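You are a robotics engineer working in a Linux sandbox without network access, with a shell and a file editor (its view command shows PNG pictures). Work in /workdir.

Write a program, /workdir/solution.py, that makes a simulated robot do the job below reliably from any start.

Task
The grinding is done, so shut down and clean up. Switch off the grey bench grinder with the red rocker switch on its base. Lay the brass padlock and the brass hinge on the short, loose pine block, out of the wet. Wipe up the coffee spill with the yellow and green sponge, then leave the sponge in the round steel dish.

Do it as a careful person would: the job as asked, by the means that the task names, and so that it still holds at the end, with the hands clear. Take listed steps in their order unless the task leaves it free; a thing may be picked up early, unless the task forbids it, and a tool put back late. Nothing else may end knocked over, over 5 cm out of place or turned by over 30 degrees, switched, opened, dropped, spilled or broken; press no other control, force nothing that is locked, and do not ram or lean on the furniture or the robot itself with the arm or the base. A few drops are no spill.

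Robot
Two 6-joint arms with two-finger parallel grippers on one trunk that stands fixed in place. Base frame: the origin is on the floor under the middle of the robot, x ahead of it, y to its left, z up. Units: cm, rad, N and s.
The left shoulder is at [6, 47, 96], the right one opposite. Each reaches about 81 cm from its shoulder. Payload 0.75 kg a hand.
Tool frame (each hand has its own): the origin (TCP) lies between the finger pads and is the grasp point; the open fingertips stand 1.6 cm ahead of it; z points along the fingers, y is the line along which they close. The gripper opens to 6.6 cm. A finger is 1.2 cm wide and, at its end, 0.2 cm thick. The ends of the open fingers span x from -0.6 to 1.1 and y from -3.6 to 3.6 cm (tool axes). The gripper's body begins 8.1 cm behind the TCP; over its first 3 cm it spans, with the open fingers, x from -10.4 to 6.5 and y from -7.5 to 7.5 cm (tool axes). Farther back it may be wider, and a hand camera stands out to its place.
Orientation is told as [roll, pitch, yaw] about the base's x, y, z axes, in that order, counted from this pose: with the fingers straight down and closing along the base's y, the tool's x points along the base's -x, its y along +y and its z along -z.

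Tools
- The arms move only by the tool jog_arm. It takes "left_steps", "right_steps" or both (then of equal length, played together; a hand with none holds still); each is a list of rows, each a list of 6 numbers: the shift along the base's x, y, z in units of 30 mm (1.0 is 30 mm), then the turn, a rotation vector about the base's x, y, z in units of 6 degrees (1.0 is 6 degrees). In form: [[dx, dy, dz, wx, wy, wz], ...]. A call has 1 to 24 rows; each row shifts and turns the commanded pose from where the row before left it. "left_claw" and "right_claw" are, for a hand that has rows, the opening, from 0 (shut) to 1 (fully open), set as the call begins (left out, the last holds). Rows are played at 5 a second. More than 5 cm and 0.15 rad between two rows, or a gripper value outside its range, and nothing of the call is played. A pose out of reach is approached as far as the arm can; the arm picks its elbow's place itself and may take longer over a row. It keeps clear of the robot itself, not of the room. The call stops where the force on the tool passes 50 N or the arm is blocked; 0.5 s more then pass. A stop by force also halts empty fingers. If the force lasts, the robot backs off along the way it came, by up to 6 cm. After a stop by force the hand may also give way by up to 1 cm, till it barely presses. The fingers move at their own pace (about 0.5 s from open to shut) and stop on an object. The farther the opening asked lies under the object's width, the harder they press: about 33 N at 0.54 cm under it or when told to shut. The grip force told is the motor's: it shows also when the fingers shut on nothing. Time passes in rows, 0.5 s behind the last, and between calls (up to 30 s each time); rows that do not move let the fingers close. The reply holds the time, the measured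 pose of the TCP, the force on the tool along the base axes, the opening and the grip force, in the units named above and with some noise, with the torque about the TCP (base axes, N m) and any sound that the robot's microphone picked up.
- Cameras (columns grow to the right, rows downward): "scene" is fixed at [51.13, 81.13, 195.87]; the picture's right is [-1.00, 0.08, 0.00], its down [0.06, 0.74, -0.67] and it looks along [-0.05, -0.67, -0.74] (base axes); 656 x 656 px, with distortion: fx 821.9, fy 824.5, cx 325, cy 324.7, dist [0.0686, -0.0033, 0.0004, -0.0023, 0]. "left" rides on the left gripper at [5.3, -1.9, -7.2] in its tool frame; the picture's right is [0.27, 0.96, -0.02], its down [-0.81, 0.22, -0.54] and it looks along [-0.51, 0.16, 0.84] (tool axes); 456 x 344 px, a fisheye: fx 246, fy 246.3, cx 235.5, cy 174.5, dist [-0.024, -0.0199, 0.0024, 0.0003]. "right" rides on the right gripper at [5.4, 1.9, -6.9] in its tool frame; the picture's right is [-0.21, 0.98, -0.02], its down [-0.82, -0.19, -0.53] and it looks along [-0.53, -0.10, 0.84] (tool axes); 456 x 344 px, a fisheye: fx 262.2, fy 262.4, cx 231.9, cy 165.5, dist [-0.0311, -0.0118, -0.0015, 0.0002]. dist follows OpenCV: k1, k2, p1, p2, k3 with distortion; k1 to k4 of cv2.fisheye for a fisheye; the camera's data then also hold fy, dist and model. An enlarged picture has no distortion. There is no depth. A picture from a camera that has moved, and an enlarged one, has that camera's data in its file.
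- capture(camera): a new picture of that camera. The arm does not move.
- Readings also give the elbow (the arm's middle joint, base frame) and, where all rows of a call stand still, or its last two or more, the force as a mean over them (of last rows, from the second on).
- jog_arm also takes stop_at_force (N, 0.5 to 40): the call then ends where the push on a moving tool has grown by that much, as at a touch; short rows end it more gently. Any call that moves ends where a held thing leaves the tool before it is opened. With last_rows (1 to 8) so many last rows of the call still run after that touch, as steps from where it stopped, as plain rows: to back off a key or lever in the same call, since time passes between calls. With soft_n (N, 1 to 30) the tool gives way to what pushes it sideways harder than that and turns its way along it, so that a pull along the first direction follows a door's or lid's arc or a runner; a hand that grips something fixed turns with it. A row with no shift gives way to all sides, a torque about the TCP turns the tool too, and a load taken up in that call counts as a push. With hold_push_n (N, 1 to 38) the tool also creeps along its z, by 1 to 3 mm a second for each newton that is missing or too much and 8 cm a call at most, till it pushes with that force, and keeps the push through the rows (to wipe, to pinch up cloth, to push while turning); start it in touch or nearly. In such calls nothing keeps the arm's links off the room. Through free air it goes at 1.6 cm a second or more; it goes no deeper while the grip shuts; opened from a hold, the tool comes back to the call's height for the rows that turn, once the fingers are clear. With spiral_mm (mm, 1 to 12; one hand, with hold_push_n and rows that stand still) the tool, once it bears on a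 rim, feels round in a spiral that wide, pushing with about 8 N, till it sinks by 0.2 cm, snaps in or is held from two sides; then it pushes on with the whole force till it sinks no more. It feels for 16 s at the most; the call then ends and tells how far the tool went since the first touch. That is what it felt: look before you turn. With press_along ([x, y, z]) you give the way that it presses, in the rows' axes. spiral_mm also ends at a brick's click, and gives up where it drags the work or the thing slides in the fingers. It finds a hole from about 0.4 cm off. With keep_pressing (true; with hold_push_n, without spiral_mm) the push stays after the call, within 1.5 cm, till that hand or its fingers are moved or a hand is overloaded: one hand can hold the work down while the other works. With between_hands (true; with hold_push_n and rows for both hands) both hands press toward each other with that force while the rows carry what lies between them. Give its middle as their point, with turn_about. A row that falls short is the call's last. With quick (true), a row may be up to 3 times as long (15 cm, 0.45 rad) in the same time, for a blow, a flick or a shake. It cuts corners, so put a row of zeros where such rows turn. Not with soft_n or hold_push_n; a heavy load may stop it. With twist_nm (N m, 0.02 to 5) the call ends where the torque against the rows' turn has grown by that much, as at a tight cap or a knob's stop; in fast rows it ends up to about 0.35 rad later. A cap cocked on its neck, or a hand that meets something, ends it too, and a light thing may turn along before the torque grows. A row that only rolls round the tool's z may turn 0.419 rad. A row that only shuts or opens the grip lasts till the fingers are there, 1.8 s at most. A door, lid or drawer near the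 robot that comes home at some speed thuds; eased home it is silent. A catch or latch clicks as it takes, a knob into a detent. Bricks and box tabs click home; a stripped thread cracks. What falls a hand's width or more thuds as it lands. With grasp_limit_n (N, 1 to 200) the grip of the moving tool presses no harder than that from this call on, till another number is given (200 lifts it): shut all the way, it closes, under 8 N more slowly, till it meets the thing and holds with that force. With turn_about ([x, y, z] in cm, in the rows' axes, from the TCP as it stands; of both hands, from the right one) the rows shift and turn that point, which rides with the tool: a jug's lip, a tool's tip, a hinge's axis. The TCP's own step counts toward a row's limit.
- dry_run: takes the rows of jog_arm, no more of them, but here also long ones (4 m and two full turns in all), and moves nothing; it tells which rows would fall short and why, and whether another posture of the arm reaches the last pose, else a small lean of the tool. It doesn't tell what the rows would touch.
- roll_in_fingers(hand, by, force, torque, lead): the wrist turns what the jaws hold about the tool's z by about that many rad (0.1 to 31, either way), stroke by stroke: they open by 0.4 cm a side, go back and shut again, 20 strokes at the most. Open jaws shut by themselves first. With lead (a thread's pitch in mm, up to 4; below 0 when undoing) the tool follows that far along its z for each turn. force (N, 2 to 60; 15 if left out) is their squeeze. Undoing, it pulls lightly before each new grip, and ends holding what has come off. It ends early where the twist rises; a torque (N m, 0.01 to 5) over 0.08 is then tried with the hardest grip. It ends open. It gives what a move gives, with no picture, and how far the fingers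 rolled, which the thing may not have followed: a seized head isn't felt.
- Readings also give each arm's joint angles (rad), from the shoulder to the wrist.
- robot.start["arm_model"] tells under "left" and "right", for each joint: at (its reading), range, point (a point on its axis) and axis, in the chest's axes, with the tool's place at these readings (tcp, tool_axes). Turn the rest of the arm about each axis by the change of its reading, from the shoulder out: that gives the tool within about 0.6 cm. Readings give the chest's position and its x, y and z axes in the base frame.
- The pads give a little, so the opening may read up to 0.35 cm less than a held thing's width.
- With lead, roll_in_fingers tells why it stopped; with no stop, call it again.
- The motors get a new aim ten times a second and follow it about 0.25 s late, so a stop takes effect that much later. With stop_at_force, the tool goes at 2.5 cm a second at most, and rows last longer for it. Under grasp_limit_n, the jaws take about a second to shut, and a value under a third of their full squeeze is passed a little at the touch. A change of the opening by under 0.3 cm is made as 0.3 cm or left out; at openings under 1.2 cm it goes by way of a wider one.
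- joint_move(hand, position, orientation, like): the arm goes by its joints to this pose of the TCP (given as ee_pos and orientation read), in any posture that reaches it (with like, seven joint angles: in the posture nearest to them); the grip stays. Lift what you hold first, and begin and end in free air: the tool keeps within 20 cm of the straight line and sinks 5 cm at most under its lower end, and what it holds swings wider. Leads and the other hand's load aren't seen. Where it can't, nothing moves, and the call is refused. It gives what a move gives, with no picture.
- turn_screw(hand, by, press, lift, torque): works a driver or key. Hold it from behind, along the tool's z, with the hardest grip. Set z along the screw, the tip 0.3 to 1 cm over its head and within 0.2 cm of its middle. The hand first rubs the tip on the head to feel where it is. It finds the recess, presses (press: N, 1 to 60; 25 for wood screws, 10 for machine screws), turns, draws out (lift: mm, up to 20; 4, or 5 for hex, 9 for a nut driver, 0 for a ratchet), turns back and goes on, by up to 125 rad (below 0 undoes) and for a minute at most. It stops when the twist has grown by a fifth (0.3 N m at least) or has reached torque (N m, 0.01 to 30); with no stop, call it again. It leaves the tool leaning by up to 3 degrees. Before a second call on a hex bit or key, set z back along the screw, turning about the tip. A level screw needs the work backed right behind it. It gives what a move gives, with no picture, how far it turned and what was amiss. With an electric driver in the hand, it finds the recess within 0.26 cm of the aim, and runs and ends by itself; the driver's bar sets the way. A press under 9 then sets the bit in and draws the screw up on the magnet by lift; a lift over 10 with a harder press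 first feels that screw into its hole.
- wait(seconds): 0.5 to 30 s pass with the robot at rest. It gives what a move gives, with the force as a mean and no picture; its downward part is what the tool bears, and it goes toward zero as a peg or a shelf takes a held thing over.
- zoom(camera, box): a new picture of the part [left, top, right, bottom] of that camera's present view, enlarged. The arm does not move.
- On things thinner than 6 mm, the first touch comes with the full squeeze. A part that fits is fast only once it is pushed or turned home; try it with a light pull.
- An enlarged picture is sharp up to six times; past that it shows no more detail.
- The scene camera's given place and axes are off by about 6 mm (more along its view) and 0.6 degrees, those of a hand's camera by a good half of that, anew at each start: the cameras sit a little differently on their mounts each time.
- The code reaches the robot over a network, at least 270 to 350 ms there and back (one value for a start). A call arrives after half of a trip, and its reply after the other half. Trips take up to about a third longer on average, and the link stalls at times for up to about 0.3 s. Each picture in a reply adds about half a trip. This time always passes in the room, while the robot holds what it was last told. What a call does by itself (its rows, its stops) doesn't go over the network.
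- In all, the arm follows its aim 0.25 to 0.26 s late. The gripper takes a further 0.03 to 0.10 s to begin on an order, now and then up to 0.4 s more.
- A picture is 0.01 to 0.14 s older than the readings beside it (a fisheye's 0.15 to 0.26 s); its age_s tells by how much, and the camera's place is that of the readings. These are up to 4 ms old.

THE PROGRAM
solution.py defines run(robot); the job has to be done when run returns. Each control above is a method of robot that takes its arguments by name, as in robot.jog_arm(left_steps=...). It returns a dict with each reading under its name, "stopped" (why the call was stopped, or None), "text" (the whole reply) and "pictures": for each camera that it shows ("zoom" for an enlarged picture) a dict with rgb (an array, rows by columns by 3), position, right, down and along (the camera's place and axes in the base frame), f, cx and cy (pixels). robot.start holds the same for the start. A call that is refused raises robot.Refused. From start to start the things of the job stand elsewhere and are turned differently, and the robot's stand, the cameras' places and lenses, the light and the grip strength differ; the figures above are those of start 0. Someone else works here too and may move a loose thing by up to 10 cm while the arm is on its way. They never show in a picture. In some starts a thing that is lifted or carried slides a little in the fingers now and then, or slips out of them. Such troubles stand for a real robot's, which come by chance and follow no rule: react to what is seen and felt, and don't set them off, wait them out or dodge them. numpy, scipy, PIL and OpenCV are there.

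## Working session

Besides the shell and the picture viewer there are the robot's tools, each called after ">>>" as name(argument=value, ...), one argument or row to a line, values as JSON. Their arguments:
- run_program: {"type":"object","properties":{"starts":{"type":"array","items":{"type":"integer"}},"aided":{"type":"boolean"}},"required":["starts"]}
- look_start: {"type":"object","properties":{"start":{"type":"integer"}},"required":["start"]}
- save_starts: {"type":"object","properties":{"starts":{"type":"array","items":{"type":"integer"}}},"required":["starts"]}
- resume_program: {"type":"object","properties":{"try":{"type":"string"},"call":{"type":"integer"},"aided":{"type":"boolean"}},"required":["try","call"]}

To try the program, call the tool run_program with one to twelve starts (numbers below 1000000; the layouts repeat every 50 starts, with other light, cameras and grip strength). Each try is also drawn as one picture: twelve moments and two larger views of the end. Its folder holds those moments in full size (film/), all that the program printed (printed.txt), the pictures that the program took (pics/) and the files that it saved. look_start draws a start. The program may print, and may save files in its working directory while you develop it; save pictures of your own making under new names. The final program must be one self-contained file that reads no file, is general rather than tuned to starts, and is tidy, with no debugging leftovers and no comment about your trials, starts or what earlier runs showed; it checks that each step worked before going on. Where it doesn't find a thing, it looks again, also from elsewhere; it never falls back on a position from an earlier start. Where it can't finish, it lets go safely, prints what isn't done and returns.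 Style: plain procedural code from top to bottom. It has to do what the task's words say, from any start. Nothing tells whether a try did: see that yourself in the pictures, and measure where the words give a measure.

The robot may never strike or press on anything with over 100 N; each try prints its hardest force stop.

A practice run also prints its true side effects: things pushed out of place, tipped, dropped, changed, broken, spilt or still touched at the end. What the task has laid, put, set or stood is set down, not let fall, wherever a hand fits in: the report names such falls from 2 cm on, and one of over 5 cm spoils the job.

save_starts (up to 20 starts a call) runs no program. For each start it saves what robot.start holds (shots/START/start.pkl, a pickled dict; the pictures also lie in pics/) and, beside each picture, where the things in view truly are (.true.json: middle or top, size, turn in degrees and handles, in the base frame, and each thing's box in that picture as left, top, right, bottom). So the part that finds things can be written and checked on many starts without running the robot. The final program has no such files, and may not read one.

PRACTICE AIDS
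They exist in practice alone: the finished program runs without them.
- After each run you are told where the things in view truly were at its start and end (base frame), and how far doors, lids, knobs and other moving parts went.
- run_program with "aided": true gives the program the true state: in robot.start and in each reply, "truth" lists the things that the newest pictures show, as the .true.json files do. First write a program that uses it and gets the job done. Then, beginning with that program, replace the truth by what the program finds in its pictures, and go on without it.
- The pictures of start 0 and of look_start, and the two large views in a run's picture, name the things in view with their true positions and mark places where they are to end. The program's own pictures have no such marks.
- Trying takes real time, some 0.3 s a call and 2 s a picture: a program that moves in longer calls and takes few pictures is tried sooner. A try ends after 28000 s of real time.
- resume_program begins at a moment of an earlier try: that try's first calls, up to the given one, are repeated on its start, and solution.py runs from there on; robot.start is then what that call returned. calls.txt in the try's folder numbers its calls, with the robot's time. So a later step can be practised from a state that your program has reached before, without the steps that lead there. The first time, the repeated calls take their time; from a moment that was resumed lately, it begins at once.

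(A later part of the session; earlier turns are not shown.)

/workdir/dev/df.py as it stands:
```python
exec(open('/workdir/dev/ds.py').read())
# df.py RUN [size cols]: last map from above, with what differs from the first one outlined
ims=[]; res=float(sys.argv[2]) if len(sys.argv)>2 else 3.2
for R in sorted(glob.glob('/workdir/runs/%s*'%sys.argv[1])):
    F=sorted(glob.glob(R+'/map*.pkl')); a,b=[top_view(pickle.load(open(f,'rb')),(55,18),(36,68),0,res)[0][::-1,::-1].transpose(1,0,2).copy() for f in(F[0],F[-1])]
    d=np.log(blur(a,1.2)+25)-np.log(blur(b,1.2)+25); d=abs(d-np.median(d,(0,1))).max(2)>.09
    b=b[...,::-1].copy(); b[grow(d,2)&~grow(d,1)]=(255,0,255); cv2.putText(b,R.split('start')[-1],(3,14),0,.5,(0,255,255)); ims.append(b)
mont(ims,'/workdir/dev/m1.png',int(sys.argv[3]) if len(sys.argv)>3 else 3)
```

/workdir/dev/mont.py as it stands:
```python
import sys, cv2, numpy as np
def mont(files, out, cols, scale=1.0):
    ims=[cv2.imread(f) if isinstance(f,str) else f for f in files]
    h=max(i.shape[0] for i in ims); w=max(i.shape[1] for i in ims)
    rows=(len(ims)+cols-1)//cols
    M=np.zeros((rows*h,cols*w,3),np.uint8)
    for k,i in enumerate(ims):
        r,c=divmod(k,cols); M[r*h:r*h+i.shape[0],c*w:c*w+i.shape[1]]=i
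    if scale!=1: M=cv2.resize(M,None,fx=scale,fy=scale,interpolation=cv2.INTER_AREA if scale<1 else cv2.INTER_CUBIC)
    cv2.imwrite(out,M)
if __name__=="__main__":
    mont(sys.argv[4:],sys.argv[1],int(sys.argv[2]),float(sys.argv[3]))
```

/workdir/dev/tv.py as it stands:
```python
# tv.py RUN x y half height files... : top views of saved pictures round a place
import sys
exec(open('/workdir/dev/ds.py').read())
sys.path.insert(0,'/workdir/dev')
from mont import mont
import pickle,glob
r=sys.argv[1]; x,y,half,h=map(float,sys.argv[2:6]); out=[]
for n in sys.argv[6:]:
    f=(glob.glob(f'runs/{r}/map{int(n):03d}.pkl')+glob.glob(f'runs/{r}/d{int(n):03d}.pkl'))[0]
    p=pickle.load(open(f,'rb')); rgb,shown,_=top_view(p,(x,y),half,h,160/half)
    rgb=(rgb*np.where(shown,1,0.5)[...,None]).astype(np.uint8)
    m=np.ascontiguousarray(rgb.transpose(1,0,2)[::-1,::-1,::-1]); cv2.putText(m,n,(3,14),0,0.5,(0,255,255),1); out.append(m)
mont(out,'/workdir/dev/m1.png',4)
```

>>> run_program(
  starts=[203,205,207,208,209,210,211,212,214,216,217,220],
)

```text
start 203: the program ran to its end; ended at 368 s after 223 calls; force stops 0; side effects: none; picture: runs/044_start203/film.png
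truly, at the start (base frame, cm): bench grinder switch middle [76.7, -33.1, 88.5], turned to 7.0 degrees (shut -7.0, open 7.0); padlock middle [49.2, 13.5, 86.5], turned -155.0 degrees; pine block middle [33.9, 1.0, 87.9], turned 144.0 degrees; hinge middle [36.1, 19.1, 86.1], turned -37.0 degrees; sponge middle [47.4, -35.2, 87.3]; steel parts dish middle [58.5, -19.5, 87.9], turned -44.0 degrees; sanding block middle [56.0, 5.0, 87.2], turned 4.0 degrees; bench charger plug middle [60.6, -6.6, 86.4], turned -91.0 degrees; bench battery charger middle [60.9, 15.8, 88.2], turned -85.0 degrees; thick screw middle [47.3, 31.6, 86.0], turned -104.0 degrees; thick screw middle [54.1, 26.6, 86.0], turned -58.0 degrees; bench grinder wheels middle [84.2, -33.4, 98.2], turned to 113492.7 degrees (shut 0.0, open 180.0); thick screw middle [57.6, 30.8, 86.0], turned 80.0 degrees
truly, at the end (base frame, cm): bench grinder switch middle [76.7, -33.1, 88.5], turned to -7.0 degrees (shut -7.0, open 7.0); padlock middle [36.8, -2.3, 90.9], turned 146.0 degrees; pine block middle [33.6, 1.2, 87.9], turned 144.0 degrees; hinge middle [28.9, 4.1, 90.5], turned 145.0 degrees; sponge middle [59.0, -19.2, 87.7]; steel parts dish middle [59.2, -19.6, 87.9], turned -45.0 degrees; steel plate middle [37.0, 47.2, 86.1], turned -135.0 degrees
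truly, parts that move: bench grinder switch turns from -7 (shut) to 7 (open) degrees: 7 at the start, -7 to 7 on the way, -7 at the end; bench grinder wheels turns from 0 (shut) to 180 (open) degrees: 113493 at the start, 113493 to 1.07316e+06 on the way, 1.07316e+06 at the end; driver pack gauge button slides from 0 (shut) to 2 (open) mm: -0 at the start, -0 to -0 on the way, -0 at the end; driver chuck turns from 0 (shut) to 360 (open) degrees: 0 at the start, 0 to 0 on the way, 0 at the end; driver trigger slides from 0 (shut) to 7 (open) mm: -0 at the start, -0 to -0 on the way, -0 at the end
P0.37 l:pad T1 P1.11 H0.00 l:hin T1 H1.29 |1.9/-2 3.3/3 4.3/2 LEFT(grip_sponge 3.8 8N) r:spo wet0 T1 g0.28 g0.29 g0.00 wet0 wet0 P1.13 H1.29 All done.

start 205: the program ran to its end; ended at 427 s after 255 calls; force stops 0; side effects: none; picture: runs/044_start205/film.png
truly, at the start (base frame, cm): bench grinder switch middle [83.2, -26.0, 88.1], turned to 7.0 degrees (shut -7.0, open 7.0); padlock middle [47.5, 17.9, 86.0], turned 9.0 degrees; pine block middle [34.3, 7.4, 87.5], turned 21.0 degrees; hinge middle [34.0, 35.4, 85.6], turned 75.0 degrees; sponge middle [39.9, -31.9, 86.9]; steel parts dish middle [64.2, -23.9, 87.5], turned -113.0 degrees; sanding block middle [59.6, 9.5, 86.8], turned 3.0 degrees; thick screw middle [55.7, 27.8, 85.6], turned 43.0 degrees; bench battery charger middle [62.9, 21.2, 87.8], turned -79.0 degrees; thick screw middle [51.2, 34.9, 85.6], turned -98.0 degrees; bench charger plug middle [64.7, -2.8, 86.0], turned -73.0 degrees; driver chuck middle [64.0, 35.9, 104.3], turned to 0.0 degrees (shut 0.0, open 360.0); thick screw middle [56.3, 37.6, 85.6], turned -56.0 degrees; steel plate middle [38.9, 47.6,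 85.7], turned -40.0 degrees
truly, at the end (base frame, cm): bench grinder switch middle [83.2, -26.0, 88.1], turned to -7.0 degrees (shut -7.0, open 7.0); padlock middle [38.4, 9.1, 90.4], turned 20.0 degrees; pine block middle [34.0, 7.3, 87.5], turned 21.0 degrees; hinge middle [32.9, 6.8, 90.0], turned 20.0 degrees; sponge middle [63.6, -23.9, 87.3]; steel parts dish middle [63.5, -23.6, 87.5], turned -108.0 degrees
truly, parts that move: bench grinder switch turns from -7 (shut) to 7 (open) degrees: 7 at the start, -7 to 7 on the way, -7 at the end; driver chuck turns from 0 (shut) to 360 (open) degrees: 0 at the start, 0 to 0 on the way, 0 at the end; bench grinder wheels turns from 0 (shut) to 180 (open) degrees: 592611 at the start, 592611 to 1.41724e+06 on the way, 1.41724e+06 at the end; driver trigger slides from 0 (shut) to 7 (open) mm: -0 at the start, -0 to -0 on the way, -0 at the end; driver pack gauge button slides from 0 (shut) to 2 (open) mm: -0 at the start, -0 to -0 on the way, -0 at the end; right started screw slides from 0 (shut) to 22 (open) mm: 0 at the start, 0 to 0 on the way, 0 at the end; middle started screw slides from 0 (shut) to 22 (open) mm: 0 at the start, 0 to 0 on the way, 0 at the end; left started screw slides from 0 (shut) to 22 (open) mm: 0 at the start, 0 to 0 on the way, 0 at the end
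dish1 P0.46 l:pad T1 P1.14 H0.47 l:hin T1 H1.45 |1.7/-8 2.0/-5 |2.0/1 3.6/1 LEFT(grip_sponge 3.7 8N) r:spo wet0 T1 g0.00 wet0 wet0 P1.15 H1.45 All done.

start 207: the program ran to its end; ended at 475 s after 261 calls; force stops 0; side effects: none; picture: runs/044_start207/film.png
truly, at the start (base frame, cm): bench grinder switch middle [75.4, -22.4, 88.7], turned to 7.0 degrees (shut -7.0, open 7.0); padlock middle [28.3, 23.4, 86.6], turned -92.0 degrees; pine block middle [38.1, 12.6, 88.1], turned 165.0 degrees; hinge middle [26.8, 34.6, 86.2], turned 7.0 degrees; sponge middle [32.1, -24.0, 87.5]; steel parts dish middle [56.2, -15.3, 88.1], turned 4.0 degrees; measuring jug middle [59.1, -57.9, 97.1], turned -18.0 degrees; sanding block middle [53.7, 14.2, 87.4], turned 0.0 degrees; bench charger plug middle [58.1, 5.0, 86.6], turned -92.0 degrees; thick screw middle [49.5, 32.7, 86.2], turned 38.0 degrees; bench battery charger middle [57.5, 25.7, 88.4], turned -82.0 degrees
truly, at the end (base frame, cm): bench grinder switch middle [75.4, -22.4, 88.7], turned to -7.0 degrees (shut -7.0, open 7.0); padlock middle [43.5, 12.0, 91.0], turned -15.0 degrees; pine block middle [38.7, 12.3, 88.1], turned 165.0 degrees; hinge middle [33.4, 13.6, 90.6], turned 166.0 degrees; sponge middle [56.7, -15.0, 87.9]; steel parts dish middle [56.6, -15.1, 88.1], turned 4.0 degrees
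truly, parts that move: bench grinder switch turns from -7 (shut) to 7 (open) degrees: 7 at the start, -7 to 7 on the way, -7 at the end; bench grinder wheels turns from 0 (shut) to 180 (open) degrees: 643381 at the start, 643381 to 1.25721e+06 on the way, 1.25721e+06 at the end; driver chuck turns from 0 (shut) to 360 (open) degrees: 0 at the start, 0 to 0 on the way, 0 at the end; driver pack gauge button slides from 0 (shut) to 2 (open) mm: -0 at the start, -0 to -0 on the way, -0 at the end; driver trigger slides from 0 (shut) to 7 (open) mm: -0 at the start, -0 to -0 on the way, -0 at the end; right started screw slides from 0 (shut) to 22 (open) mm: 0 at the start, 0 to 0 on the way, 0 at the end; middle started screw slides from 0 (shut) to 22 (open) mm: 0 at the start, 0 to 0 on the way, 0 at the end; left started screw slides from 0 (shut) to 22 (open) mm: 0 at the start, 0 to 0 on the way, 0 at the end
P0.41 HAND P0.42 SEARCH l:pad T1 P1.33 H0.00 HAND H0.43 SEARCH l:hin T1 H1.33 |3.0/0 3.8/-1 LEFT(grip_sponge 3.6 8N) r:spo wet0 T1 g0.00 wet0 wet0 P1.33 H1.34 All done.

start 208: the program ran to its end; ended at 474 s after 294 calls; force stops 0; side effects: none; picture: runs/044_start208/film.png
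truly, at the start (base frame, cm): bench grinder switch middle [77.8, -30.5, 88.0], turned to 7.0 degrees (shut -7.0, open 7.0); padlock middle [34.4, 14.7, 85.9], turned -97.0 degrees; pine block middle [36.4, -1.2, 87.4], turned 23.0 degrees; hinge middle [27.7, 25.1, 85.6], turned 9.0 degrees; sponge middle [36.0, -30.7, 86.9]; steel parts dish middle [67.8, -22.1, 87.5], turned 44.0 degrees; sanding block middle [54.7, 6.7, 86.7], turned 9.0 degrees; bench charger plug middle [60.4, -3.6, 85.9], turned -88.0 degrees; thick screw middle [47.3, 31.6, 85.5], turned 12.0 degrees; bench battery charger middle [60.2, 17.8, 87.7], turned -83.0 degrees; thick screw middle [55.8, 25.6, 85.5], turned 20.0 degrees; driver chuck middle [63.8, 29.0, 104.2], turned to 0.0 degrees (shut 0.0, open 360.0); steel plate middle [33.5, 43.0, 85.6], turned -69.0 degrees
truly, at the end (base frame, cm): bench grinder switch middle [77.8, -30.5, 88.0], turned to -7.0 degrees (shut -7.0, open 7.0); padlock middle [41.3, -0.1, 90.3], turned -157.0 degrees; pine block middle [36.7, -1.0, 87.4], turned 23.0 degrees; hinge middle [34.8, -1.8, 90.0], turned 24.0 degrees; sponge middle [62.3, -15.4, 87.3]; steel parts dish middle [62.1, -15.5, 87.5], turned 52.0 degrees; steel plate middle [33.5, 43.0, 85.6], turned -69.0 degrees
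truly, parts that move: bench grinder switch turns from -7 (shut) to 7 (open) degrees: 7 at the start, -7 to 7 on the way, -7 at the end; driver chuck turns from 0 (shut) to 360 (open) degrees: 0 at the start, 0 to 0 on the way, 0 at the end; bench grinder wheels turns from 0 (shut) to 180 (open) degrees: 535661 at the start, 535661 to 2.93971e+06 on the way, 2.93971e+06 at the end; driver trigger slides from 0 (shut) to 7 (open) mm: -0 at the start, -0 to -0 on the way, -0 at the end; driver pack gauge button slides from 0 (shut) to 2 (open) mm: -0 at the start, -0 to -0 on the way, -0 at the end
dish0 dish1 dish1 P0.26 l:pad T1 P1.26 H0.51 l:hin T1 H1.23 |2.3/-3 4.0/4 r:spo wet0 T1 g0.00 wet0 wet0 P1.27 H1.24 All done.

start 209: the program ran to its end; ended at 389 s after 228 calls; force stops 0; side effects: none; picture: runs/044_start209/film.png
truly, at the start (base frame, cm): bench grinder switch middle [79.6, -29.7, 89.6], turned to 7.0 degrees (shut -7.0, open 7.0); padlock middle [52.9, 25.3, 87.6], turned -99.0 degrees; pine block middle [44.9, 11.4, 89.0], turned -6.0 degrees; hinge middle [41.7, 21.2, 87.2], turned -123.0 degrees; sponge middle [41.3, -33.4, 88.5]; steel parts dish middle [66.6, -16.8, 89.1], turned 95.0 degrees; sanding block middle [61.2, 8.7, 88.3], turned -5.0 degrees; bench charger plug middle [60.7, 1.1, 87.5], turned -97.0 degrees; measuring jug middle [71.2, -67.1, 98.1], turned -22.0 degrees; bench battery charger middle [66.0, 19.8, 89.3], turned -87.0 degrees; thick screw middle [61.8, 28.2, 87.2], turned -28.0 degrees; thick screw middle [56.0, 36.7, 87.2], turned 5.0 degrees
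truly, at the end (base frame, cm): bench grinder switch middle [79.6, -29.7, 89.7], turned to -7.0 degrees (shut -7.0, open 7.0); padlock middle [49.1, 10.3, 92.0], turned 174.0 degrees; pine block middle [44.5, 11.4, 89.0], turned -5.0 degrees; hinge middle [40.4, 11.7, 91.6], turned 173.0 degrees; sponge middle [66.3, -17.1, 88.9]; steel parts dish middle [66.2, -17.2, 89.1], turned 96.0 degrees
truly, parts that move: bench grinder switch turns from -7 (shut) to 7 (open) degrees: 7 at the start, -7 to 7 on the way, -7 at the end; bench grinder wheels turns from 0 (shut) to 180 (open) degrees: 648355 at the start, 648355 to 1.23459e+06 on the way, 1.23459e+06 at the end; driver trigger slides from 0 (shut) to 7 (open) mm: -0 at the start, -0 to -0 on the way, -0 at the end; driver chuck turns from 0 (shut) to 360 (open) degrees: 0 at the start, 0 to 0 on the way, 0 at the end; right started screw slides from 0 (shut) to 22 (open) mm: 0 at the start, 0 to 0 on the way, 0 at the end
P0.50 l:pad FAIL P0.51 l:pad T1 P1.12 H0.55 l:hin T1 H1.45 |1.9/1 3.8/0 r:spo wet0 T1 g0.01 wet0 wet0 P1.11 H1.45 All done.

start 210: the program ran to its end; ended at 391 s after 240 calls; force stops 0; side effects: none; picture: runs/044_start210/film.png
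truly, at the start (base frame, cm): bench grinder switch middle [83.2, -23.6, 89.0], turned to 7.0 degrees (shut -7.0, open 7.0); padlock middle [47.0, 23.8, 86.9], turned -136.0 degrees; pine block middle [38.5, 5.6, 88.4], turned -80.0 degrees; hinge middle [38.1, 22.3, 86.6], turned 4.0 degrees; sponge middle [61.1, -33.6, 87.8]; steel parts dish middle [64.9, -15.1, 88.4], turned -85.0 degrees; sanding block middle [56.6, 10.8, 87.7], turned 15.0 degrees; thick screw middle [50.4, 33.1, 86.5], turned 24.0 degrees; bench battery charger middle [61.2, 22.8, 88.7], turned -77.0 degrees; bench charger plug middle [64.6, 3.9, 86.9], turned -77.0 degrees; thick screw middle [55.3, 31.3, 86.5], turned 25.0 degrees; thick screw middle [45.9, 40.5, 86.5], turned -96.0 degrees; driver chuck middle [63.2, 39.9, 105.2], turned to 0.0 degrees (shut 0.0, open 360.0)
truly, at the end (base frame, cm): bench grinder switch middle [83.2, -23.6, 89.0], turned to -7.0 degrees (shut -7.0, open 7.0); padlock middle [40.3, 1.7, 91.3], turned -82.0 degrees; pine block middle [38.5, 6.3, 88.4], turned -81.0 degrees; hinge middle [37.6, 10.7, 91.0], turned 99.0 degrees; sponge middle [64.8, -14.7, 88.2]; steel parts dish middle [64.6, -14.7, 88.4], turned -80.0 degrees; steel plate middle [31.8, 52.5, 86.6], turned -90.0 degrees
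truly, parts that move: bench grinder switch turns from -7 (shut) to 7 (open) degrees: 7 at the start, -7 to 7 on the way, -7 at the end; driver chuck turns from 0 (shut) to 360 (open) degrees: 0 at the start, 0 to 0 on the way, 0 at the end; bench grinder wheels turns from 0 (shut) to 180 (open) degrees: 555560 at the start, 555560 to 1.35213e+06 on the way, 1.35213e+06 at the end; middle started screw slides from 0 (shut) to 22 (open) mm: 0 at the start, 0 to 0 on the way, 0 at the end; driver pack gauge button slides from 0 (shut) to 2 (open) mm: -0 at the start, -0 to -0 on the way, -0 at the end; driver trigger slides from 0 (shut) to 7 (open) mm: -0 at the start, -0 to -0 on the way, -0 at the end; right started screw slides from 0 (shut) to 22 (open) mm: 0 at the start, 0 to 0 on the way, 0 at the end
dish1 P0.00 l:pad T1 P1.10 H0.00 l:hin T1 H1.08 |2.5/2 4.4/0 r:spo wet0 T1 g0.00 wet0 wet0 P1.10 H1.07 All done.

start 211: the program ran to its end; ended at 417 s after 246 calls; force stops 0; side effects: none; picture: runs/044_start211/film.png
truly, at the start (base frame, cm): bench grinder switch middle [78.8, -27.6, 89.6], turned to 7.0 degrees (shut -7.0, open 7.0); padlock middle [49.9, 19.5, 87.6], turned -66.0 degrees; pine block middle [32.2, 5.5, 89.0], turned 65.0 degrees; hinge middle [39.8, 27.4, 87.2], turned -179.0 degrees; sponge middle [37.8, -38.8, 88.5]; steel parts dish middle [64.5, -19.1, 89.1], turned 79.0 degrees; measuring jug middle [63.4, -70.0, 98.1], turned -103.0 degrees; sanding block middle [60.1, 10.7, 88.3], turned -5.0 degrees; thick screw middle [53.2, 30.5, 87.2], turned 20.0 degrees; thick screw middle [53.3, 36.7, 87.2], turned -19.0 degrees; bench battery charger middle [64.8, 21.9, 89.3], turned -87.0 degrees; bench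 charger plug middle [66.4, 1.0, 87.5], turned -79.0 degrees
truly, at the end (base frame, cm): bench grinder switch middle [78.8, -27.6, 89.7], turned to -7.0 degrees (shut -7.0, open 7.0); padlock middle [30.0, 2.0, 92.0], turned -112.0 degrees; pine block middle [32.1, 6.3, 89.0], turned 67.0 degrees; hinge middle [34.2, 11.3, 91.6], turned 66.0 degrees; sponge middle [64.1, -19.3, 88.9]; steel parts dish middle [64.0, -19.0, 89.1], turned 76.0 degrees
truly, parts that move: bench grinder switch turns from -7 (shut) to 7 (open) degrees: 7 at the start, -7 to 7 on the way, -7 at the end; bench grinder wheels turns from 0 (shut) to 180 (open) degrees: 634291 at the start, 634291 to 1.1657e+06 on the way, 1.1657e+06 at the end; driver chuck turns from 0 (shut) to 360 (open) degrees: 0 at the start, 0 to 0 on the way, 0 at the end; driver pack gauge button slides from 0 (shut) to 2 (open) mm: -0 at the start, -0 to -0 on the way, -0 at the end; driver trigger slides from 0 (shut) to 7 (open) mm: -0 at the start, -0 to -0 on the way, -0 at the end; right started screw slides from 0 (shut) to 22 (open) mm: 0 at the start, 0 to 0 on the way, 0 at the end
P0.42 l:pad LEFT(carry 0.0 23N) P0.42 l:pad T1 P1.19 H0.46 l:hin T1 H1.26 |1.7/0 3.8/-1 LEFT(grip_sponge 3.7 8N) r:spo wet0 T1 g0.37 g0.32 g0.00 wet0 wet0 P1.20 H1.26 All done.

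start 212: the program ran to its end; ended at 392 s after 223 calls; force stops 1, the hardest at 50 N; side effects: none; picture: runs/044_start212/film.png
truly, at the start (base frame, cm): bench grinder switch middle [80.3, -29.8, 89.6], turned to 7.0 degrees (shut -7.0, open 7.0); padlock middle [50.3, 17.4, 87.6], turned -19.0 degrees; pine block middle [37.5, 10.3, 89.1], turned -175.0 degrees; hinge middle [44.7, 34.6, 87.2], turned -173.0 degrees; sponge middle [34.8, -20.5, 88.5]; steel parts dish middle [67.1, -20.8, 89.1], turned 151.0 degrees; measuring jug middle [65.0, -69.4, 98.1], turned -13.0 degrees; sanding block middle [61.5, 8.8, 88.4], turned -7.0 degrees; bench charger plug middle [65.8, -1.8, 87.6], turned -98.0 degrees; bench battery charger middle [67.1, 19.8, 89.4], turned -88.0 degrees
truly, at the end (base frame, cm): bench grinder switch middle [80.3, -29.8, 89.7], turned to -7.0 degrees (shut -7.0, open 7.0); padlock middle [41.4, 11.1, 92.0], turned 4.0 degrees; pine block middle [36.7, 10.2, 89.1], turned -176.0 degrees; hinge middle [35.0, 9.9, 91.6], turned 4.0 degrees; sponge middle [67.1, -20.8, 88.9]; steel parts dish middle [66.9, -20.9, 89.1], turned 152.0 degrees
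truly, parts that move: bench grinder switch turns from -7 (shut) to 7 (open) degrees: 7 at the start, -7 to 7 on the way, -7 at the end; bench grinder wheels turns from 0 (shut) to 180 (open) degrees: 673052 at the start, 673052 to 1.20717e+06 on the way, 1.20717e+06 at the end; driver trigger slides from 0 (shut) to 7 (open) mm: -0 at the start, -0 to -0 on the way, -0 at the end; driver chuck turns from 0 (shut) to 360 (open) degrees: 0 at the start, 0 to 0 on the way, 0 at the end
STOP in creep t49 r [ 81.14 -28.67   3.28] r77.3 ylS [13.6 63.1  0.4] W57.5 F [12.  2.  5.] gap 0.01 0.1 ['heard: click', 'stops so far: 1, the hardest at 50 N', 'stopped in row 2 (right hand): the force on the tool passed its limit at 50 N (the readings are from after the stop); the commanded pose is now the measured one']
P0.32 l:pad T1 P1.18 H0.51 l:hin T1 H1.47 |2.1/-1 3.4/2 4.0/2 LEFT(grip_sponge 3.8 7N) r:spo wet0 T1 LEFT(sponge_clings 3.6 2N) g0.05 wet0 wet0 P1.20 H1.47 All done.

start 214: the program ran to its end; ended at 367 s after 213 calls; force stops 0; side effects: none; picture: runs/044_start214/film.png
truly, at the start (base frame, cm): bench grinder switch middle [78.7, -31.6, 89.2], turned to 7.0 degrees (shut -7.0, open 7.0); padlock middle [50.6, 23.6, 87.2], turned 78.0 degrees; pine block middle [37.2, 16.7, 88.6], turned 142.0 degrees; hinge middle [34.3, 30.4, 86.7], turned -88.0 degrees; sponge middle [54.4, -34.2, 88.0]; steel parts dish middle [63.6, -13.8, 88.6], turned 156.0 degrees; sanding block middle [55.5, 4.8, 87.9], turned 27.0 degrees; measuring jug middle [63.8, -67.2, 97.7], turned -116.0 degrees; thick screw middle [50.5, 34.6, 86.7], turned -38.0 degrees; bench battery charger middle [63.5, 17.4, 88.9], turned -86.0 degrees; bench charger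 plug middle [64.5, -3.4, 87.1], turned -96.0 degrees; thick screw middle [59.3, 27.0, 86.7], turned 67.0 degrees; driver chuck middle [62.6, 32.2, 105.4], turned to 0.0 degrees (shut 0.0, open 360.0)
truly, at the end (base frame, cm): bench grinder switch middle [78.7, -31.6, 89.2], turned to -7.0 degrees (shut -7.0, open 7.0); padlock middle [41.3, 14.7, 91.6], turned -38.0 degrees; pine block middle [36.9, 16.9, 88.6], turned 142.0 degrees; hinge middle [32.8, 20.1, 91.1], turned 142.0 degrees; sponge middle [63.6, -13.9, 88.4]; steel parts dish middle [63.6, -13.8, 88.6], turned 156.0 degrees
truly, parts that move: bench grinder switch turns from -7 (shut) to 7 (open) degrees: 7 at the start, -7 to 7 on the way, -7 at the end; driver chuck turns from 0 (shut) to 360 (open) degrees: 0 at the start, 0 to 0 on the way, 0 at the end; bench grinder wheels turns from 0 (shut) to 180 (open) degrees: 593126 at the start, 593126 to 1.20032e+06 on the way, 1.20032e+06 at the end; driver trigger slides from 0 (shut) to 7 (open) mm: -0 at the start, -0 to -0 on the way, -0 at the end; right started screw slides from 0 (shut) to 22 (open) mm: 0 at the start, 0 to 0 on the way, 0 at the end; middle workbench drawer slides from 0 (shut) to 515 (open) mm: 0 at the start, 0 to 0 on the way, 0 at the end
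P0.33 l:pad T1 P1.59 H0.52 l:hin T1 H1.50 |2.2/-3 4.0/3 LEFT(grip_sponge 3.5 8N) r:spo wet0 T1 g0.00 wet0 wet0 P1.59 H1.50 All done.

start 216: the program ran to its end; ended at 383 s after 238 calls; force stops 0; side effects: none; picture: runs/044_start216/film.png
truly, at the start (base frame, cm): bench grinder switch middle [84.5, -29.7, 88.5], turned to 7.0 degrees (shut -7.0, open 7.0); padlock middle [36.7, 16.5, 86.4], turned -110.0 degrees; pine block middle [35.1, 3.0, 87.9], turned 129.0 degrees; hinge middle [40.6, 25.5, 86.1], turned 100.0 degrees; sponge middle [55.0, -45.1, 87.3]; steel parts dish middle [69.3, -22.8, 87.9], turned 163.0 degrees; sanding block middle [59.2, 4.6, 87.2], turned 5.0 degrees; steel plate middle [32.7, 36.1, 86.1], turned -78.0 degrees; bench charger plug middle [60.7, -0.1, 86.4], turned -81.0 degrees; thick screw middle [46.9, 32.6, 86.0], turned -98.0 degrees; bench battery charger middle [61.8, 16.4, 88.2], turned -77.0 degrees; thick screw middle [55.5, 27.7, 86.0], turned 29.0 degrees; thick screw middle [53.2, 32.8, 86.0], turned -10.0 degrees; driver chuck middle [59.4, 34.9, 104.7], turned to 0.0 degrees (shut 0.0, open 360.0)
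truly, at the end (base frame, cm): bench grinder switch middle [84.5, -29.7, 88.5], turned to -7.0 degrees (shut -7.0, open 7.0); padlock middle [37.6, -1.5, 90.8], turned 145.0 degrees; pine block middle [35.6, 2.5, 87.9], turned 129.0 degrees; hinge middle [34.7, 3.3, 90.5], turned -51.0 degrees; sponge middle [68.3, -21.9, 87.7]; steel parts dish middle [68.2, -21.8, 87.9], turned 173.0 degrees; steel plate middle [32.7, 36.1, 86.1], turned -78.0 degrees
truly, parts that move: bench grinder switch turns from -7 (shut) to 7 (open) degrees: 7 at the start, -7 to 7 on the way, -7 at the end; driver chuck turns from 0 (shut) to 360 (open) degrees: 0 at the start, 0 to 0 on the way, 0 at the end; bench grinder wheels turns from 0 (shut) to 180 (open) degrees: 561049 at the start, 561049 to 1.39462e+06 on the way, 1.39462e+06 at the end; right started screw slides from 0 (shut) to 22 (open) mm: 0 at the start, 0 to 0 on the way, 0 at the end; driver trigger slides from 0 (shut) to 7 (open) mm: -0 at the start, -0 to -0 on the way, -0 at the end
dish1 P0.45 l:pad T1 P1.11 H0.00 l:hin T1 H1.21 |1.9/-1 3.6/4 LEFT(grip_sponge 3.8 8N) r:spo wet0 T1 g0.00 wet0 wet0 P1.12 H1.21 All done.

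start 217: the program ran to its end; ended at 446 s after 263 calls; force stops 0; side effects: none; picture: runs/044_start217/film.png
truly, at the start (base frame, cm): bench grinder switch middle [80.1, -19.8, 89.5], turned to 7.0 degrees (shut -7.0, open 7.0); padlock middle [33.2, 34.9, 87.5], turned -101.0 degrees; pine block middle [42.9, 8.3, 89.0], turned -89.0 degrees; hinge middle [27.3, 20.6, 87.1], turned -14.0 degrees; sponge middle [35.1, -19.7, 88.4]; steel parts dish middle [62.9, -11.7, 89.0], turned 0.0 degrees; sanding block middle [56.7, 15.8, 88.3], turned 2.0 degrees; thick screw middle [47.7, 35.3, 87.1], turned -13.0 degrees; bench battery charger middle [60.0, 27.5, 89.3], turned -80.0 degrees; bench charger plug middle [64.6, 4.5, 87.5], turned -63.0 degrees; thick screw middle [45.1, 46.3, 87.1], turned -68.0 degrees; steel plate middle [33.8, 51.2, 87.2], turned -68.0 degrees; driver chuck middle [59.5, 46.8, 105.8], turned to 0.0 degrees (shut 0.0, open 360.0); thick screw middle [53.5, 47.6, 87.1], turned -28.0 degrees
truly, at the end (base frame, cm): bench grinder switch middle [80.1, -19.8, 89.6], turned to -7.0 degrees (shut -7.0, open 7.0); padlock middle [50.2, 4.1, 91.9], turned -61.0 degrees; pine block middle [47.2, 7.4, 89.0], turned -60.0 degrees; hinge middle [46.1, 9.7, 91.5], turned -60.0 degrees; sponge middle [62.2, -11.1, 88.8]; steel parts dish middle [62.2, -11.2, 89.0], turned 3.0 degrees
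truly, parts that move: bench grinder switch turns from -7 (shut) to 7 (open) degrees: 7 at the start, -7 to 7 on the way, -7 at the end; driver chuck turns from 0 (shut) to 360 (open) degrees: 0 at the start, 0 to 0 on the way, 0 at the end; bench grinder wheels turns from 0 (shut) to 180 (open) degrees: 634119 at the start, 634119 to 1.42067e+06 on the way, 1.42067e+06 at the end; right started screw slides from 0 (shut) to 22 (open) mm: 0 at the start, 0 to 0 on the way, 0 at the end; middle started screw slides from 0 (shut) to 22 (open) mm: 0 at the start, 0 to 0 on the way, 0 at the end; driver trigger slides from 0 (shut) to 7 (open) mm: -0 at the start, -0 to -0 on the way, -0 at the end
dish1 P0.42 l:pad T1 P1.27 H0.51 l:hin T1 H1.43 |2.4/-0 2.7/-2 4.1/1 LEFT(grip_sponge 3.6 8N) r:spo wet33 wet0 T1 g0.00 wet0 wet0 P1.02 H1.44 All done.

start 220: the program ran to its end; ended at 388 s after 233 calls; force stops 0; side effects: none; picture: runs/044_start220/film.png
truly, at the start (base frame, cm): bench grinder switch middle [83.1, -23.6, 87.9], turned to 7.0 degrees (shut -7.0, open 7.0); padlock middle [46.0, 26.0, 85.9], turned -58.0 degrees; pine block middle [34.8, 7.3, 87.3], turned 144.0 degrees; hinge middle [31.4, 30.2, 85.5], turned 154.0 degrees; sponge middle [38.9, -19.4, 86.8]; steel parts dish middle [66.3, -13.8, 87.4], turned 74.0 degrees; sanding block middle [54.7, 12.3, 86.6], turned -16.0 degrees; bench charger plug middle [61.9, 3.8, 85.8], turned -87.0 degrees; thick screw middle [49.1, 35.0, 85.5], turned 19.0 degrees; steel plate middle [35.8, 44.4, 85.5], turned -84.0 degrees; bench battery charger middle [62.2, 23.3, 87.6], turned -79.0 degrees; thick screw middle [47.8, 40.7, 85.5], turned -32.0 degrees
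truly, at the end (base frame, cm): bench grinder switch middle [83.1, -23.6, 88.0], turned to -7.0 degrees (shut -7.0, open 7.0); padlock middle [37.9, 4.1, 90.3], turned 144.0 degrees; pine block middle [34.8, 7.3, 87.3], turned 144.0 degrees; hinge middle [32.9, 8.1, 89.9], turned -36.0 degrees; sponge middle [65.4, -13.3, 87.2]; steel parts dish middle [65.3, -13.5, 87.4], turned 77.0 degrees
truly, parts that move: bench grinder switch turns from -7 (shut) to 7 (open) degrees: 7 at the start, -7 to 7 on the way, -7 at the end; bench grinder wheels turns from 0 (shut) to 180 (open) degrees: 542180 at the start, 542180 to 1.32643e+06 on the way, 1.32643e+06 at the end; driver chuck turns from 0 (shut) to 360 (open) degrees: 0 at the start, 0 to 0 on the way, 0 at the end; driver trigger slides from 0 (shut) to 7 (open) mm: -0 at the start, -0 to -0 on the way, -0 at the end
dish1 P0.37 l:pad T1 P1.11 H0.00 l:hin T1 LEFT(creep 0.0 26N) H1.04 |2.7/0 4.1/-0 LEFT(grip_sponge 3.7 8N) r:spo wet0 T1 g0.02 wet0 wet0 P1.12 H1.04 All done.
```

```bash
cd /workdir && cp -r src dev/src_v6 && python3 dev/df.py 044 2.6 4; grep -E "take_stock|spot dish|grip_dish|let_go|finger_lean|creep ended|slide_dish" runs/044_start208/log.txt | sed -E 's/spo=\{[^}]*\}//; s/(pla|blo|hin|pad)=\{pla[^}]*\}//g' | cut -c1-135 | head -52 | awk '!/slide_dish/ || NR%3==0'; grep -oE "blo=\{[^}]*\}" runs/044_start217/log.txt | cut -c1-60; grep -E "spot block|target_stayed" runs/044_start217/log.txt
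```

```text
> take_stock -> { dis={pla=[ 66.1 -21.2  86. ] yaw=0 siz=1.00 sco=1.23}   }
> finger_lean right -> None
  grip_dish[11] t31 r [ 61.99 -28.23   8.39] r59.1 ylS [-31.8  35.9  18.2] W50.1 F [ 5.  1. -6.] gap 3.3 0.0 
> spot dish -> {pla=[ 76.4 -29.1  86. ] yaw=0.00 siz=0.94 sco=0.40}
> grip_dish right -> False
  let_go[3] t33 r [ 62.07 -28.87   8.32] r58.9 ylS [-32.6  37.1  17. ] W50.1 F [ 2. -0. -8.] gap 5.1 0.1 
  let_go[6] t35 r [ 62.49 -28.53  11.88] r59.4 ylS [-32.2  37.3  17.4] W51.5 F [  1.   1. -10.] gap 5.1 0.0 
> take_stock -> { dis={pla=[ 61.4 -15.   86. ] yaw=0 siz=1.00 sco=1.44}   }
  grip_dish[23] t51 r [ 56.91 -22.09   8.2 ] r56.7 ylS [-30.9  35.3  20.4] W47.9 F [-15. -11.  -1.] gap 3.3 0.1 
> spot dish -> {pla=[ 61.1 -15.4  86. ] yaw=0.00 siz=0.98 sco=0.69}
  grip_dish[3] t53 r [ 56.96 -22.26   7.02] r56.6 ylS [-31.5  34.9  21.1] W47.4 F [2. 2. 7.] gap 3.3 0.0 
> spot dish -> {pla=[ 61.1 -15.2  86. ] yaw=0.00 siz=1.00 sco=0.61}
  grip_dish[2] t55 r [ 57.06 -21.96   5.82] r56.9 ylS [-31.3  35.2  21. ] W47.3 F [2. 1. 6.] gap 3.3 0.0 
  grip_dish[6] t57 r [ 57.79 -20.82   2.12] r58.0 ylS [-31.3  35.   21. ] W47.8 F [-15.  -9.   3.] gap 3.3 0.1 
  grip_dish[3] t59 r [ 57.82 -20.67   2.21] r58.1 ylS [-31.   35.3  21.2] W47.8 F [-8. -5.  5.] gap 0.27 33.1 
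> grip_dish right -> True
  slide_dish[4] t62 r [ 59.77 -25.55   2.24] r57.9 ylS [-30.9  35.1  21.4] W46.9 F [16. 11. -0.] gap 0.27 32.6 
  slide_dish[6] t68 r [ 62.71 -32.66   2.34] r58.5 ylS [-31.   35.4  21.5] W46.7 F [-16.  -5.   5.] gap 0.27 33.4 
> creep ended [0.35 0.05 0.12] clicks 0
  slide_dish[4] t83 r [ 65.2  -35.29   2.34] r60.3 ylS [-31.5  35.5  22. ] W48.2 F [17.  5.  9.] gap 0.27 33.2 
  slide_dish[4] t87 r [ 61.34 -30.37   2.28] r57.8 ylS [-31.4  35.3  21.3] W46.3 F [15.  5. 10.] gap 0.27 33.5 
  slide_dish[4] t93 r [ 58.6  -23.06   2.15] r57.8 ylS [-31.   35.1  21. ] W47.2 F [-10. -10.  13.] gap 0.27 32.8 
  let_go[3] t97 r [ 57.14 -20.46   1.67] r57.6 ylS [-30.7  34.6  20.5] W47.5 F [4. 3. 3.] gap 2.07 0.0 
  let_go[7] t100 r [ 57.5  -20.87   3.4 ] r57.7 ylS [-31.5  34.2  18.6] W48.5 F [ 2.  2. -9.] gap 2.07 0.1 
> take_stock -> { dis={pla=[ 60.8 -14.9  86. ] yaw=0 siz=1.00 sco=1.45}   }
  grip_dish[23] t117 r [ 56.35 -21.91   8.39] r56.3 ylS [-31.4  35.2  20.5] W47.6 F [-15. -10.  -1.] gap 3.27 0.0 
> spot dish -> {pla=[ 60.5 -15.1  86. ] yaw=0.00 siz=1.00 sco=0.69}
  grip_dish[3] t119 r [ 56.3  -22.05   6.95] r56.1 ylS [-31.4  35.   20.6] W47.1 F [2. 3. 7.] gap 3.27 0.0 
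> spot dish -> {pla=[ 60.4 -15.   86. ] yaw=0.00 siz=1.00 sco=0.58}
  grip_dish[2] t121 r [ 56.29 -21.77   5.73] r56.3 ylS [-31.2  35.3  20.9] W46.8 F [4. 2. 6.] gap 3.27 0.0 
  grip_dish[6] t123 r [ 56.99 -20.45   2.15] r57.5 ylS [-31.   35.   21.4] W47.2 F [-13. -10.   3.] gap 3.27 0.2 
  grip_dish[3] t125 r [ 57.06 -20.23   2.25] r57.7 ylS [-31.1  34.9  21.7] W47.3 F [-12.  -8.   2.] gap 0.36 33.4 
> grip_dish right -> True
  slide_dish[4] t130 r [ 60.44 -27.55   2.32] r57.8 ylS [-31.1  34.7  21.9] W46.5 F [16.  8. -0.] gap 0.36 33.4 
  slide_dish[4] t135 r [ 63.66 -34.91   2.4 ] r58.9 ylS [-31.   35.1  21.9] W46.9 F [-16.  -3.   8.] gap 0.36 33.3 
> creep ended [ 1.51 -0.    0.18] clicks 1
  slide_dish[4] t155 r [ 63.29 -35.55   2.3 ] r58.4 ylS [-31.7  35.3  21.9] W46.4 F [17.  4.  9.] gap 0.36 33.6 
blo={pla=[43.9  7.5 86. ] yaw=91.30 siz=1.00 sco=1.20}
blo={pla=[44.   7.5 86. ] yaw=91.30 siz=1.00 sco=1.19}
blo={pla=[44.   7.5 86. ] yaw=91.30 siz=1.00 sco=1.19}
blo={pla=[44.   7.5 86. ] yaw=91.30 siz=1.00 sco=1.20}
blo={pla=[48.2  6.6 86. ] yaw=120.00 siz=1.00 sco=1.20}
> target_stayed left padlock -> True
> spot block -> {pla=[43.9  7.5 86. ] yaw=90.00 siz=1.00 sco=0.49}
> spot block -> {pla=[44.   7.5 86. ] yaw=91.30 siz=1.00 sco=0.78}
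> target_stayed left hinge -> True
> target_stayed right sponge -> True
```

View /workdir/dev/m1.png

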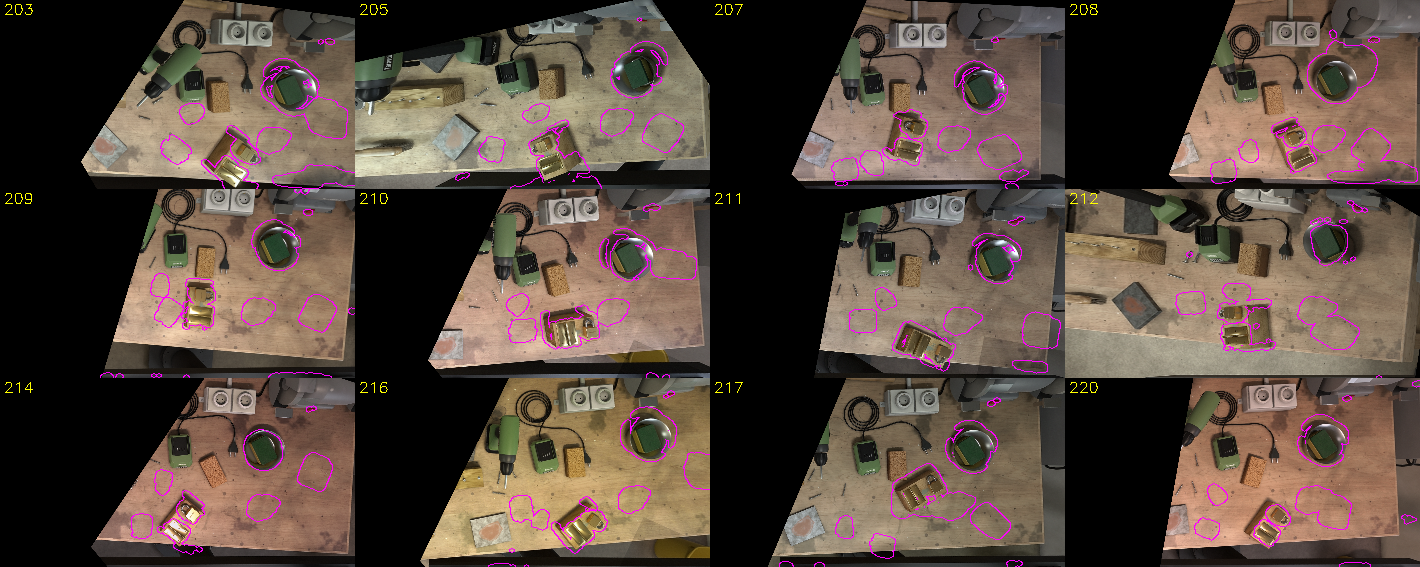

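```bash
cd /workdir && awk '/pick right sponge/,/pose_in_dish/' runs/044_start217/log.txt | sed -E 's/ r[0-9.]+ ylS/ /; s/W[0-9.]+//; s/ +/ /g' | cut -c1-100 | awk 'NR<6 || /SCENE|LOOK|carry|still/ || NR%2==0'
```

```text
> pick right sponge -> {gri=(-1.13,0) lea=20 hei=1.25 hom=([ 38. -19.4 87.2],arr3)}
 carry[7] t288 r [ 39.08 -19.72 10.9 ] [48.7 20. -0.2] F [ 0. 1. -8.] gap 3.56 7.8 
 carry[8] t290 r [ 47.9 -12.44 11.14] [37.1 19.6 -0.5] F [-13. -13. -6.] gap 3.56 8.1 
 wipe[4] t292 r [ 47.97 -12.79 7.33] [37.2 19.9 0.2] F [1. 2. 6.] gap 3.56 7.7 
LOOK 37 True err [ 0.3 -0. -2.1] [ 0.96 -0.66 -0.63] t292 r [ 47.85 -12.67 7.34] [37. 20.2 0.1] F [1
 wipe[4] t294 r [ 47.99 -12.44 4.03] [37.3 20.2 -0.1] F [3. 2. 6.] gap 3.56 7.8 
 wipe[2] t297 r [ 48.04 -12.42 1.55] [37.2 20. -0. ] F [2. 2. 6.] gap 3.56 8.1 
 wipe[2] t300 r [ 48.17 -12.78 0.87] [37.7 20.4 0.4] F [-8. -1. 5.] gap 3.56 9.6 
 wipe[6] t304 r [43.68 -6.73 0.98] [36.8 20.2 -0.2] F [ -7. -13. 3.] gap 3.56 7.8 
 wipe[3] t307 r [ 43.77 -11.06 0.95] [37.1 20.2 -0.4] F [14. 13. 2.] gap 3.56 8.5 
 wipe[5] t311 r [ 45.24 -12.64 0.92] [36.5 20.2 -0.7] F [ -9. -13. 2.] gap 3.56 8.5 
 wipe[4] t315 r [40.12 -6.48 0.91] [37.2 19.9 -0.1] F [ -5. -12. 4.] gap 3.56 8.6 
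 wipe[3] t318 r [ 41.31 -11.88 0.91] [36.9 20.2 -0. ] F [12. 13. 2.] gap 3.56 9.3 
 wipe[4] t321 r [ 44.49 -16.26 0.86] [37.2 20.1 0.2] F [ 9. 12. 2.] gap 3.56 8.6 
 wipe[6] t326 r [39.78 -9.92 0.91] [37.1 20. -0.6] F [ -7. -13. 2.] gap 3.56 7.9 
 wipe[5] t330 r [38.19 -8.42 0.89] [37.6 19.8 0.6] F [ 7. 16. 2.] gap 3.56 8.7 
 wipe[5] t333 r [ 43.43 -10.76 0.85] [37.2 20.2 -0. ] F [-14. -12. 3.] gap 3.56 8.8 
 carry[7] t336 r [ 43.75 -10.88 10.43] [36.7 19.4 -0.4] F [-0. 2. -9.] gap 3.56 7.6 
 carry[7] t338 r [ 38.86 -20.53 11.57] [37.3 20.3 -0. ] F [11. 11. 1.] gap 3.56 7.8 
SCENE 38
> still_wet -> []
 carry[12] t344 r [39.05 0.27 10.74] [81.6 20.1 0.5] F [-14. -18. -8.] gap 3.56 8.4 
 wipe[5] t346 r [33.52 -0.26 7.95] [81.7 19.4 0.4] F [14. 18. 1.] gap 3.56 8.1 
LOOK 39 True err [ 0.2 0. -2.2] [ 0.93 -0.8 -0.72] t346 r [33.49 -0.4 7.86] [81.6 19.3 0.4] F [14. 1
 wipe[6] t349 r [33.46 0.13 3.88] [81.9 20.2 -0.4] F [3. 2. 6.] gap 3.56 7.5 
 wipe[2] t352 r [33.48 0.09 1.43] [81.5 20. 0.2] F [1. 1. 7.] gap 3.56 7.8 
 wipe[4] t355 r [35. -0.65 1.03] [81.8 20.3 0.1] F [-12. -14. 0.] gap 3.56 8.6 
 wipe[5] t358 r [37.21 -4.81 0.88] [82.3 20.3 0.1] F [-14. -9. 3.] gap 3.56 8.5 
 wipe[4] t362 r [43.26 -7.19 0.75] [81.6 20.1 0.2] F [-15. -8. 4.] gap 3.56 8.7 
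 wipe[6] t366 r [43.25 -7.92 0.84] [80.3 19.8 -0.9] F [17. 12. 3.] gap 3.56 8.1 
 wipe[5] t370 r [34.6 -6. 0.9] [81.7 20. -0.1] F [14. 11. 2.] gap 3.56 7.8 
 wipe[5] t373 r [40.26 -6.7 0.79] [82.1 20.1 0.4] F [-15. -10. 2.] gap 3.56 8.4 
 carry[7] t378 r [37.71 -4.25 10.45] [81.3 19. -0.2] F [ 0. -1. -8.] gap 3.56 7.8 
 carry[10] t381 r [ 38.7 -20.53 11.6 ] [80.6 20. -0.2] F [13. 10. 3.] gap 3.56 7.4 
SCENE 40
> still_wet -> []
> pose_in_dish right -> ([ 62.5 -12.3 86. ],31.51,28)
```

```bash
cd /workdir && ls runs/044_start217/map* | tr '\n' ' ' | sed 's#runs/044_start217/##g'; python3 dev/tv.py 044_start217 42 -3 16 0 29 38 39 40 || true
```

```text
map001.pkl map009.pkl map016.pkl map019.pkl map026.pkl map029.pkl map038.pkl map040.pkl map043.pkl map048.pkl 
```

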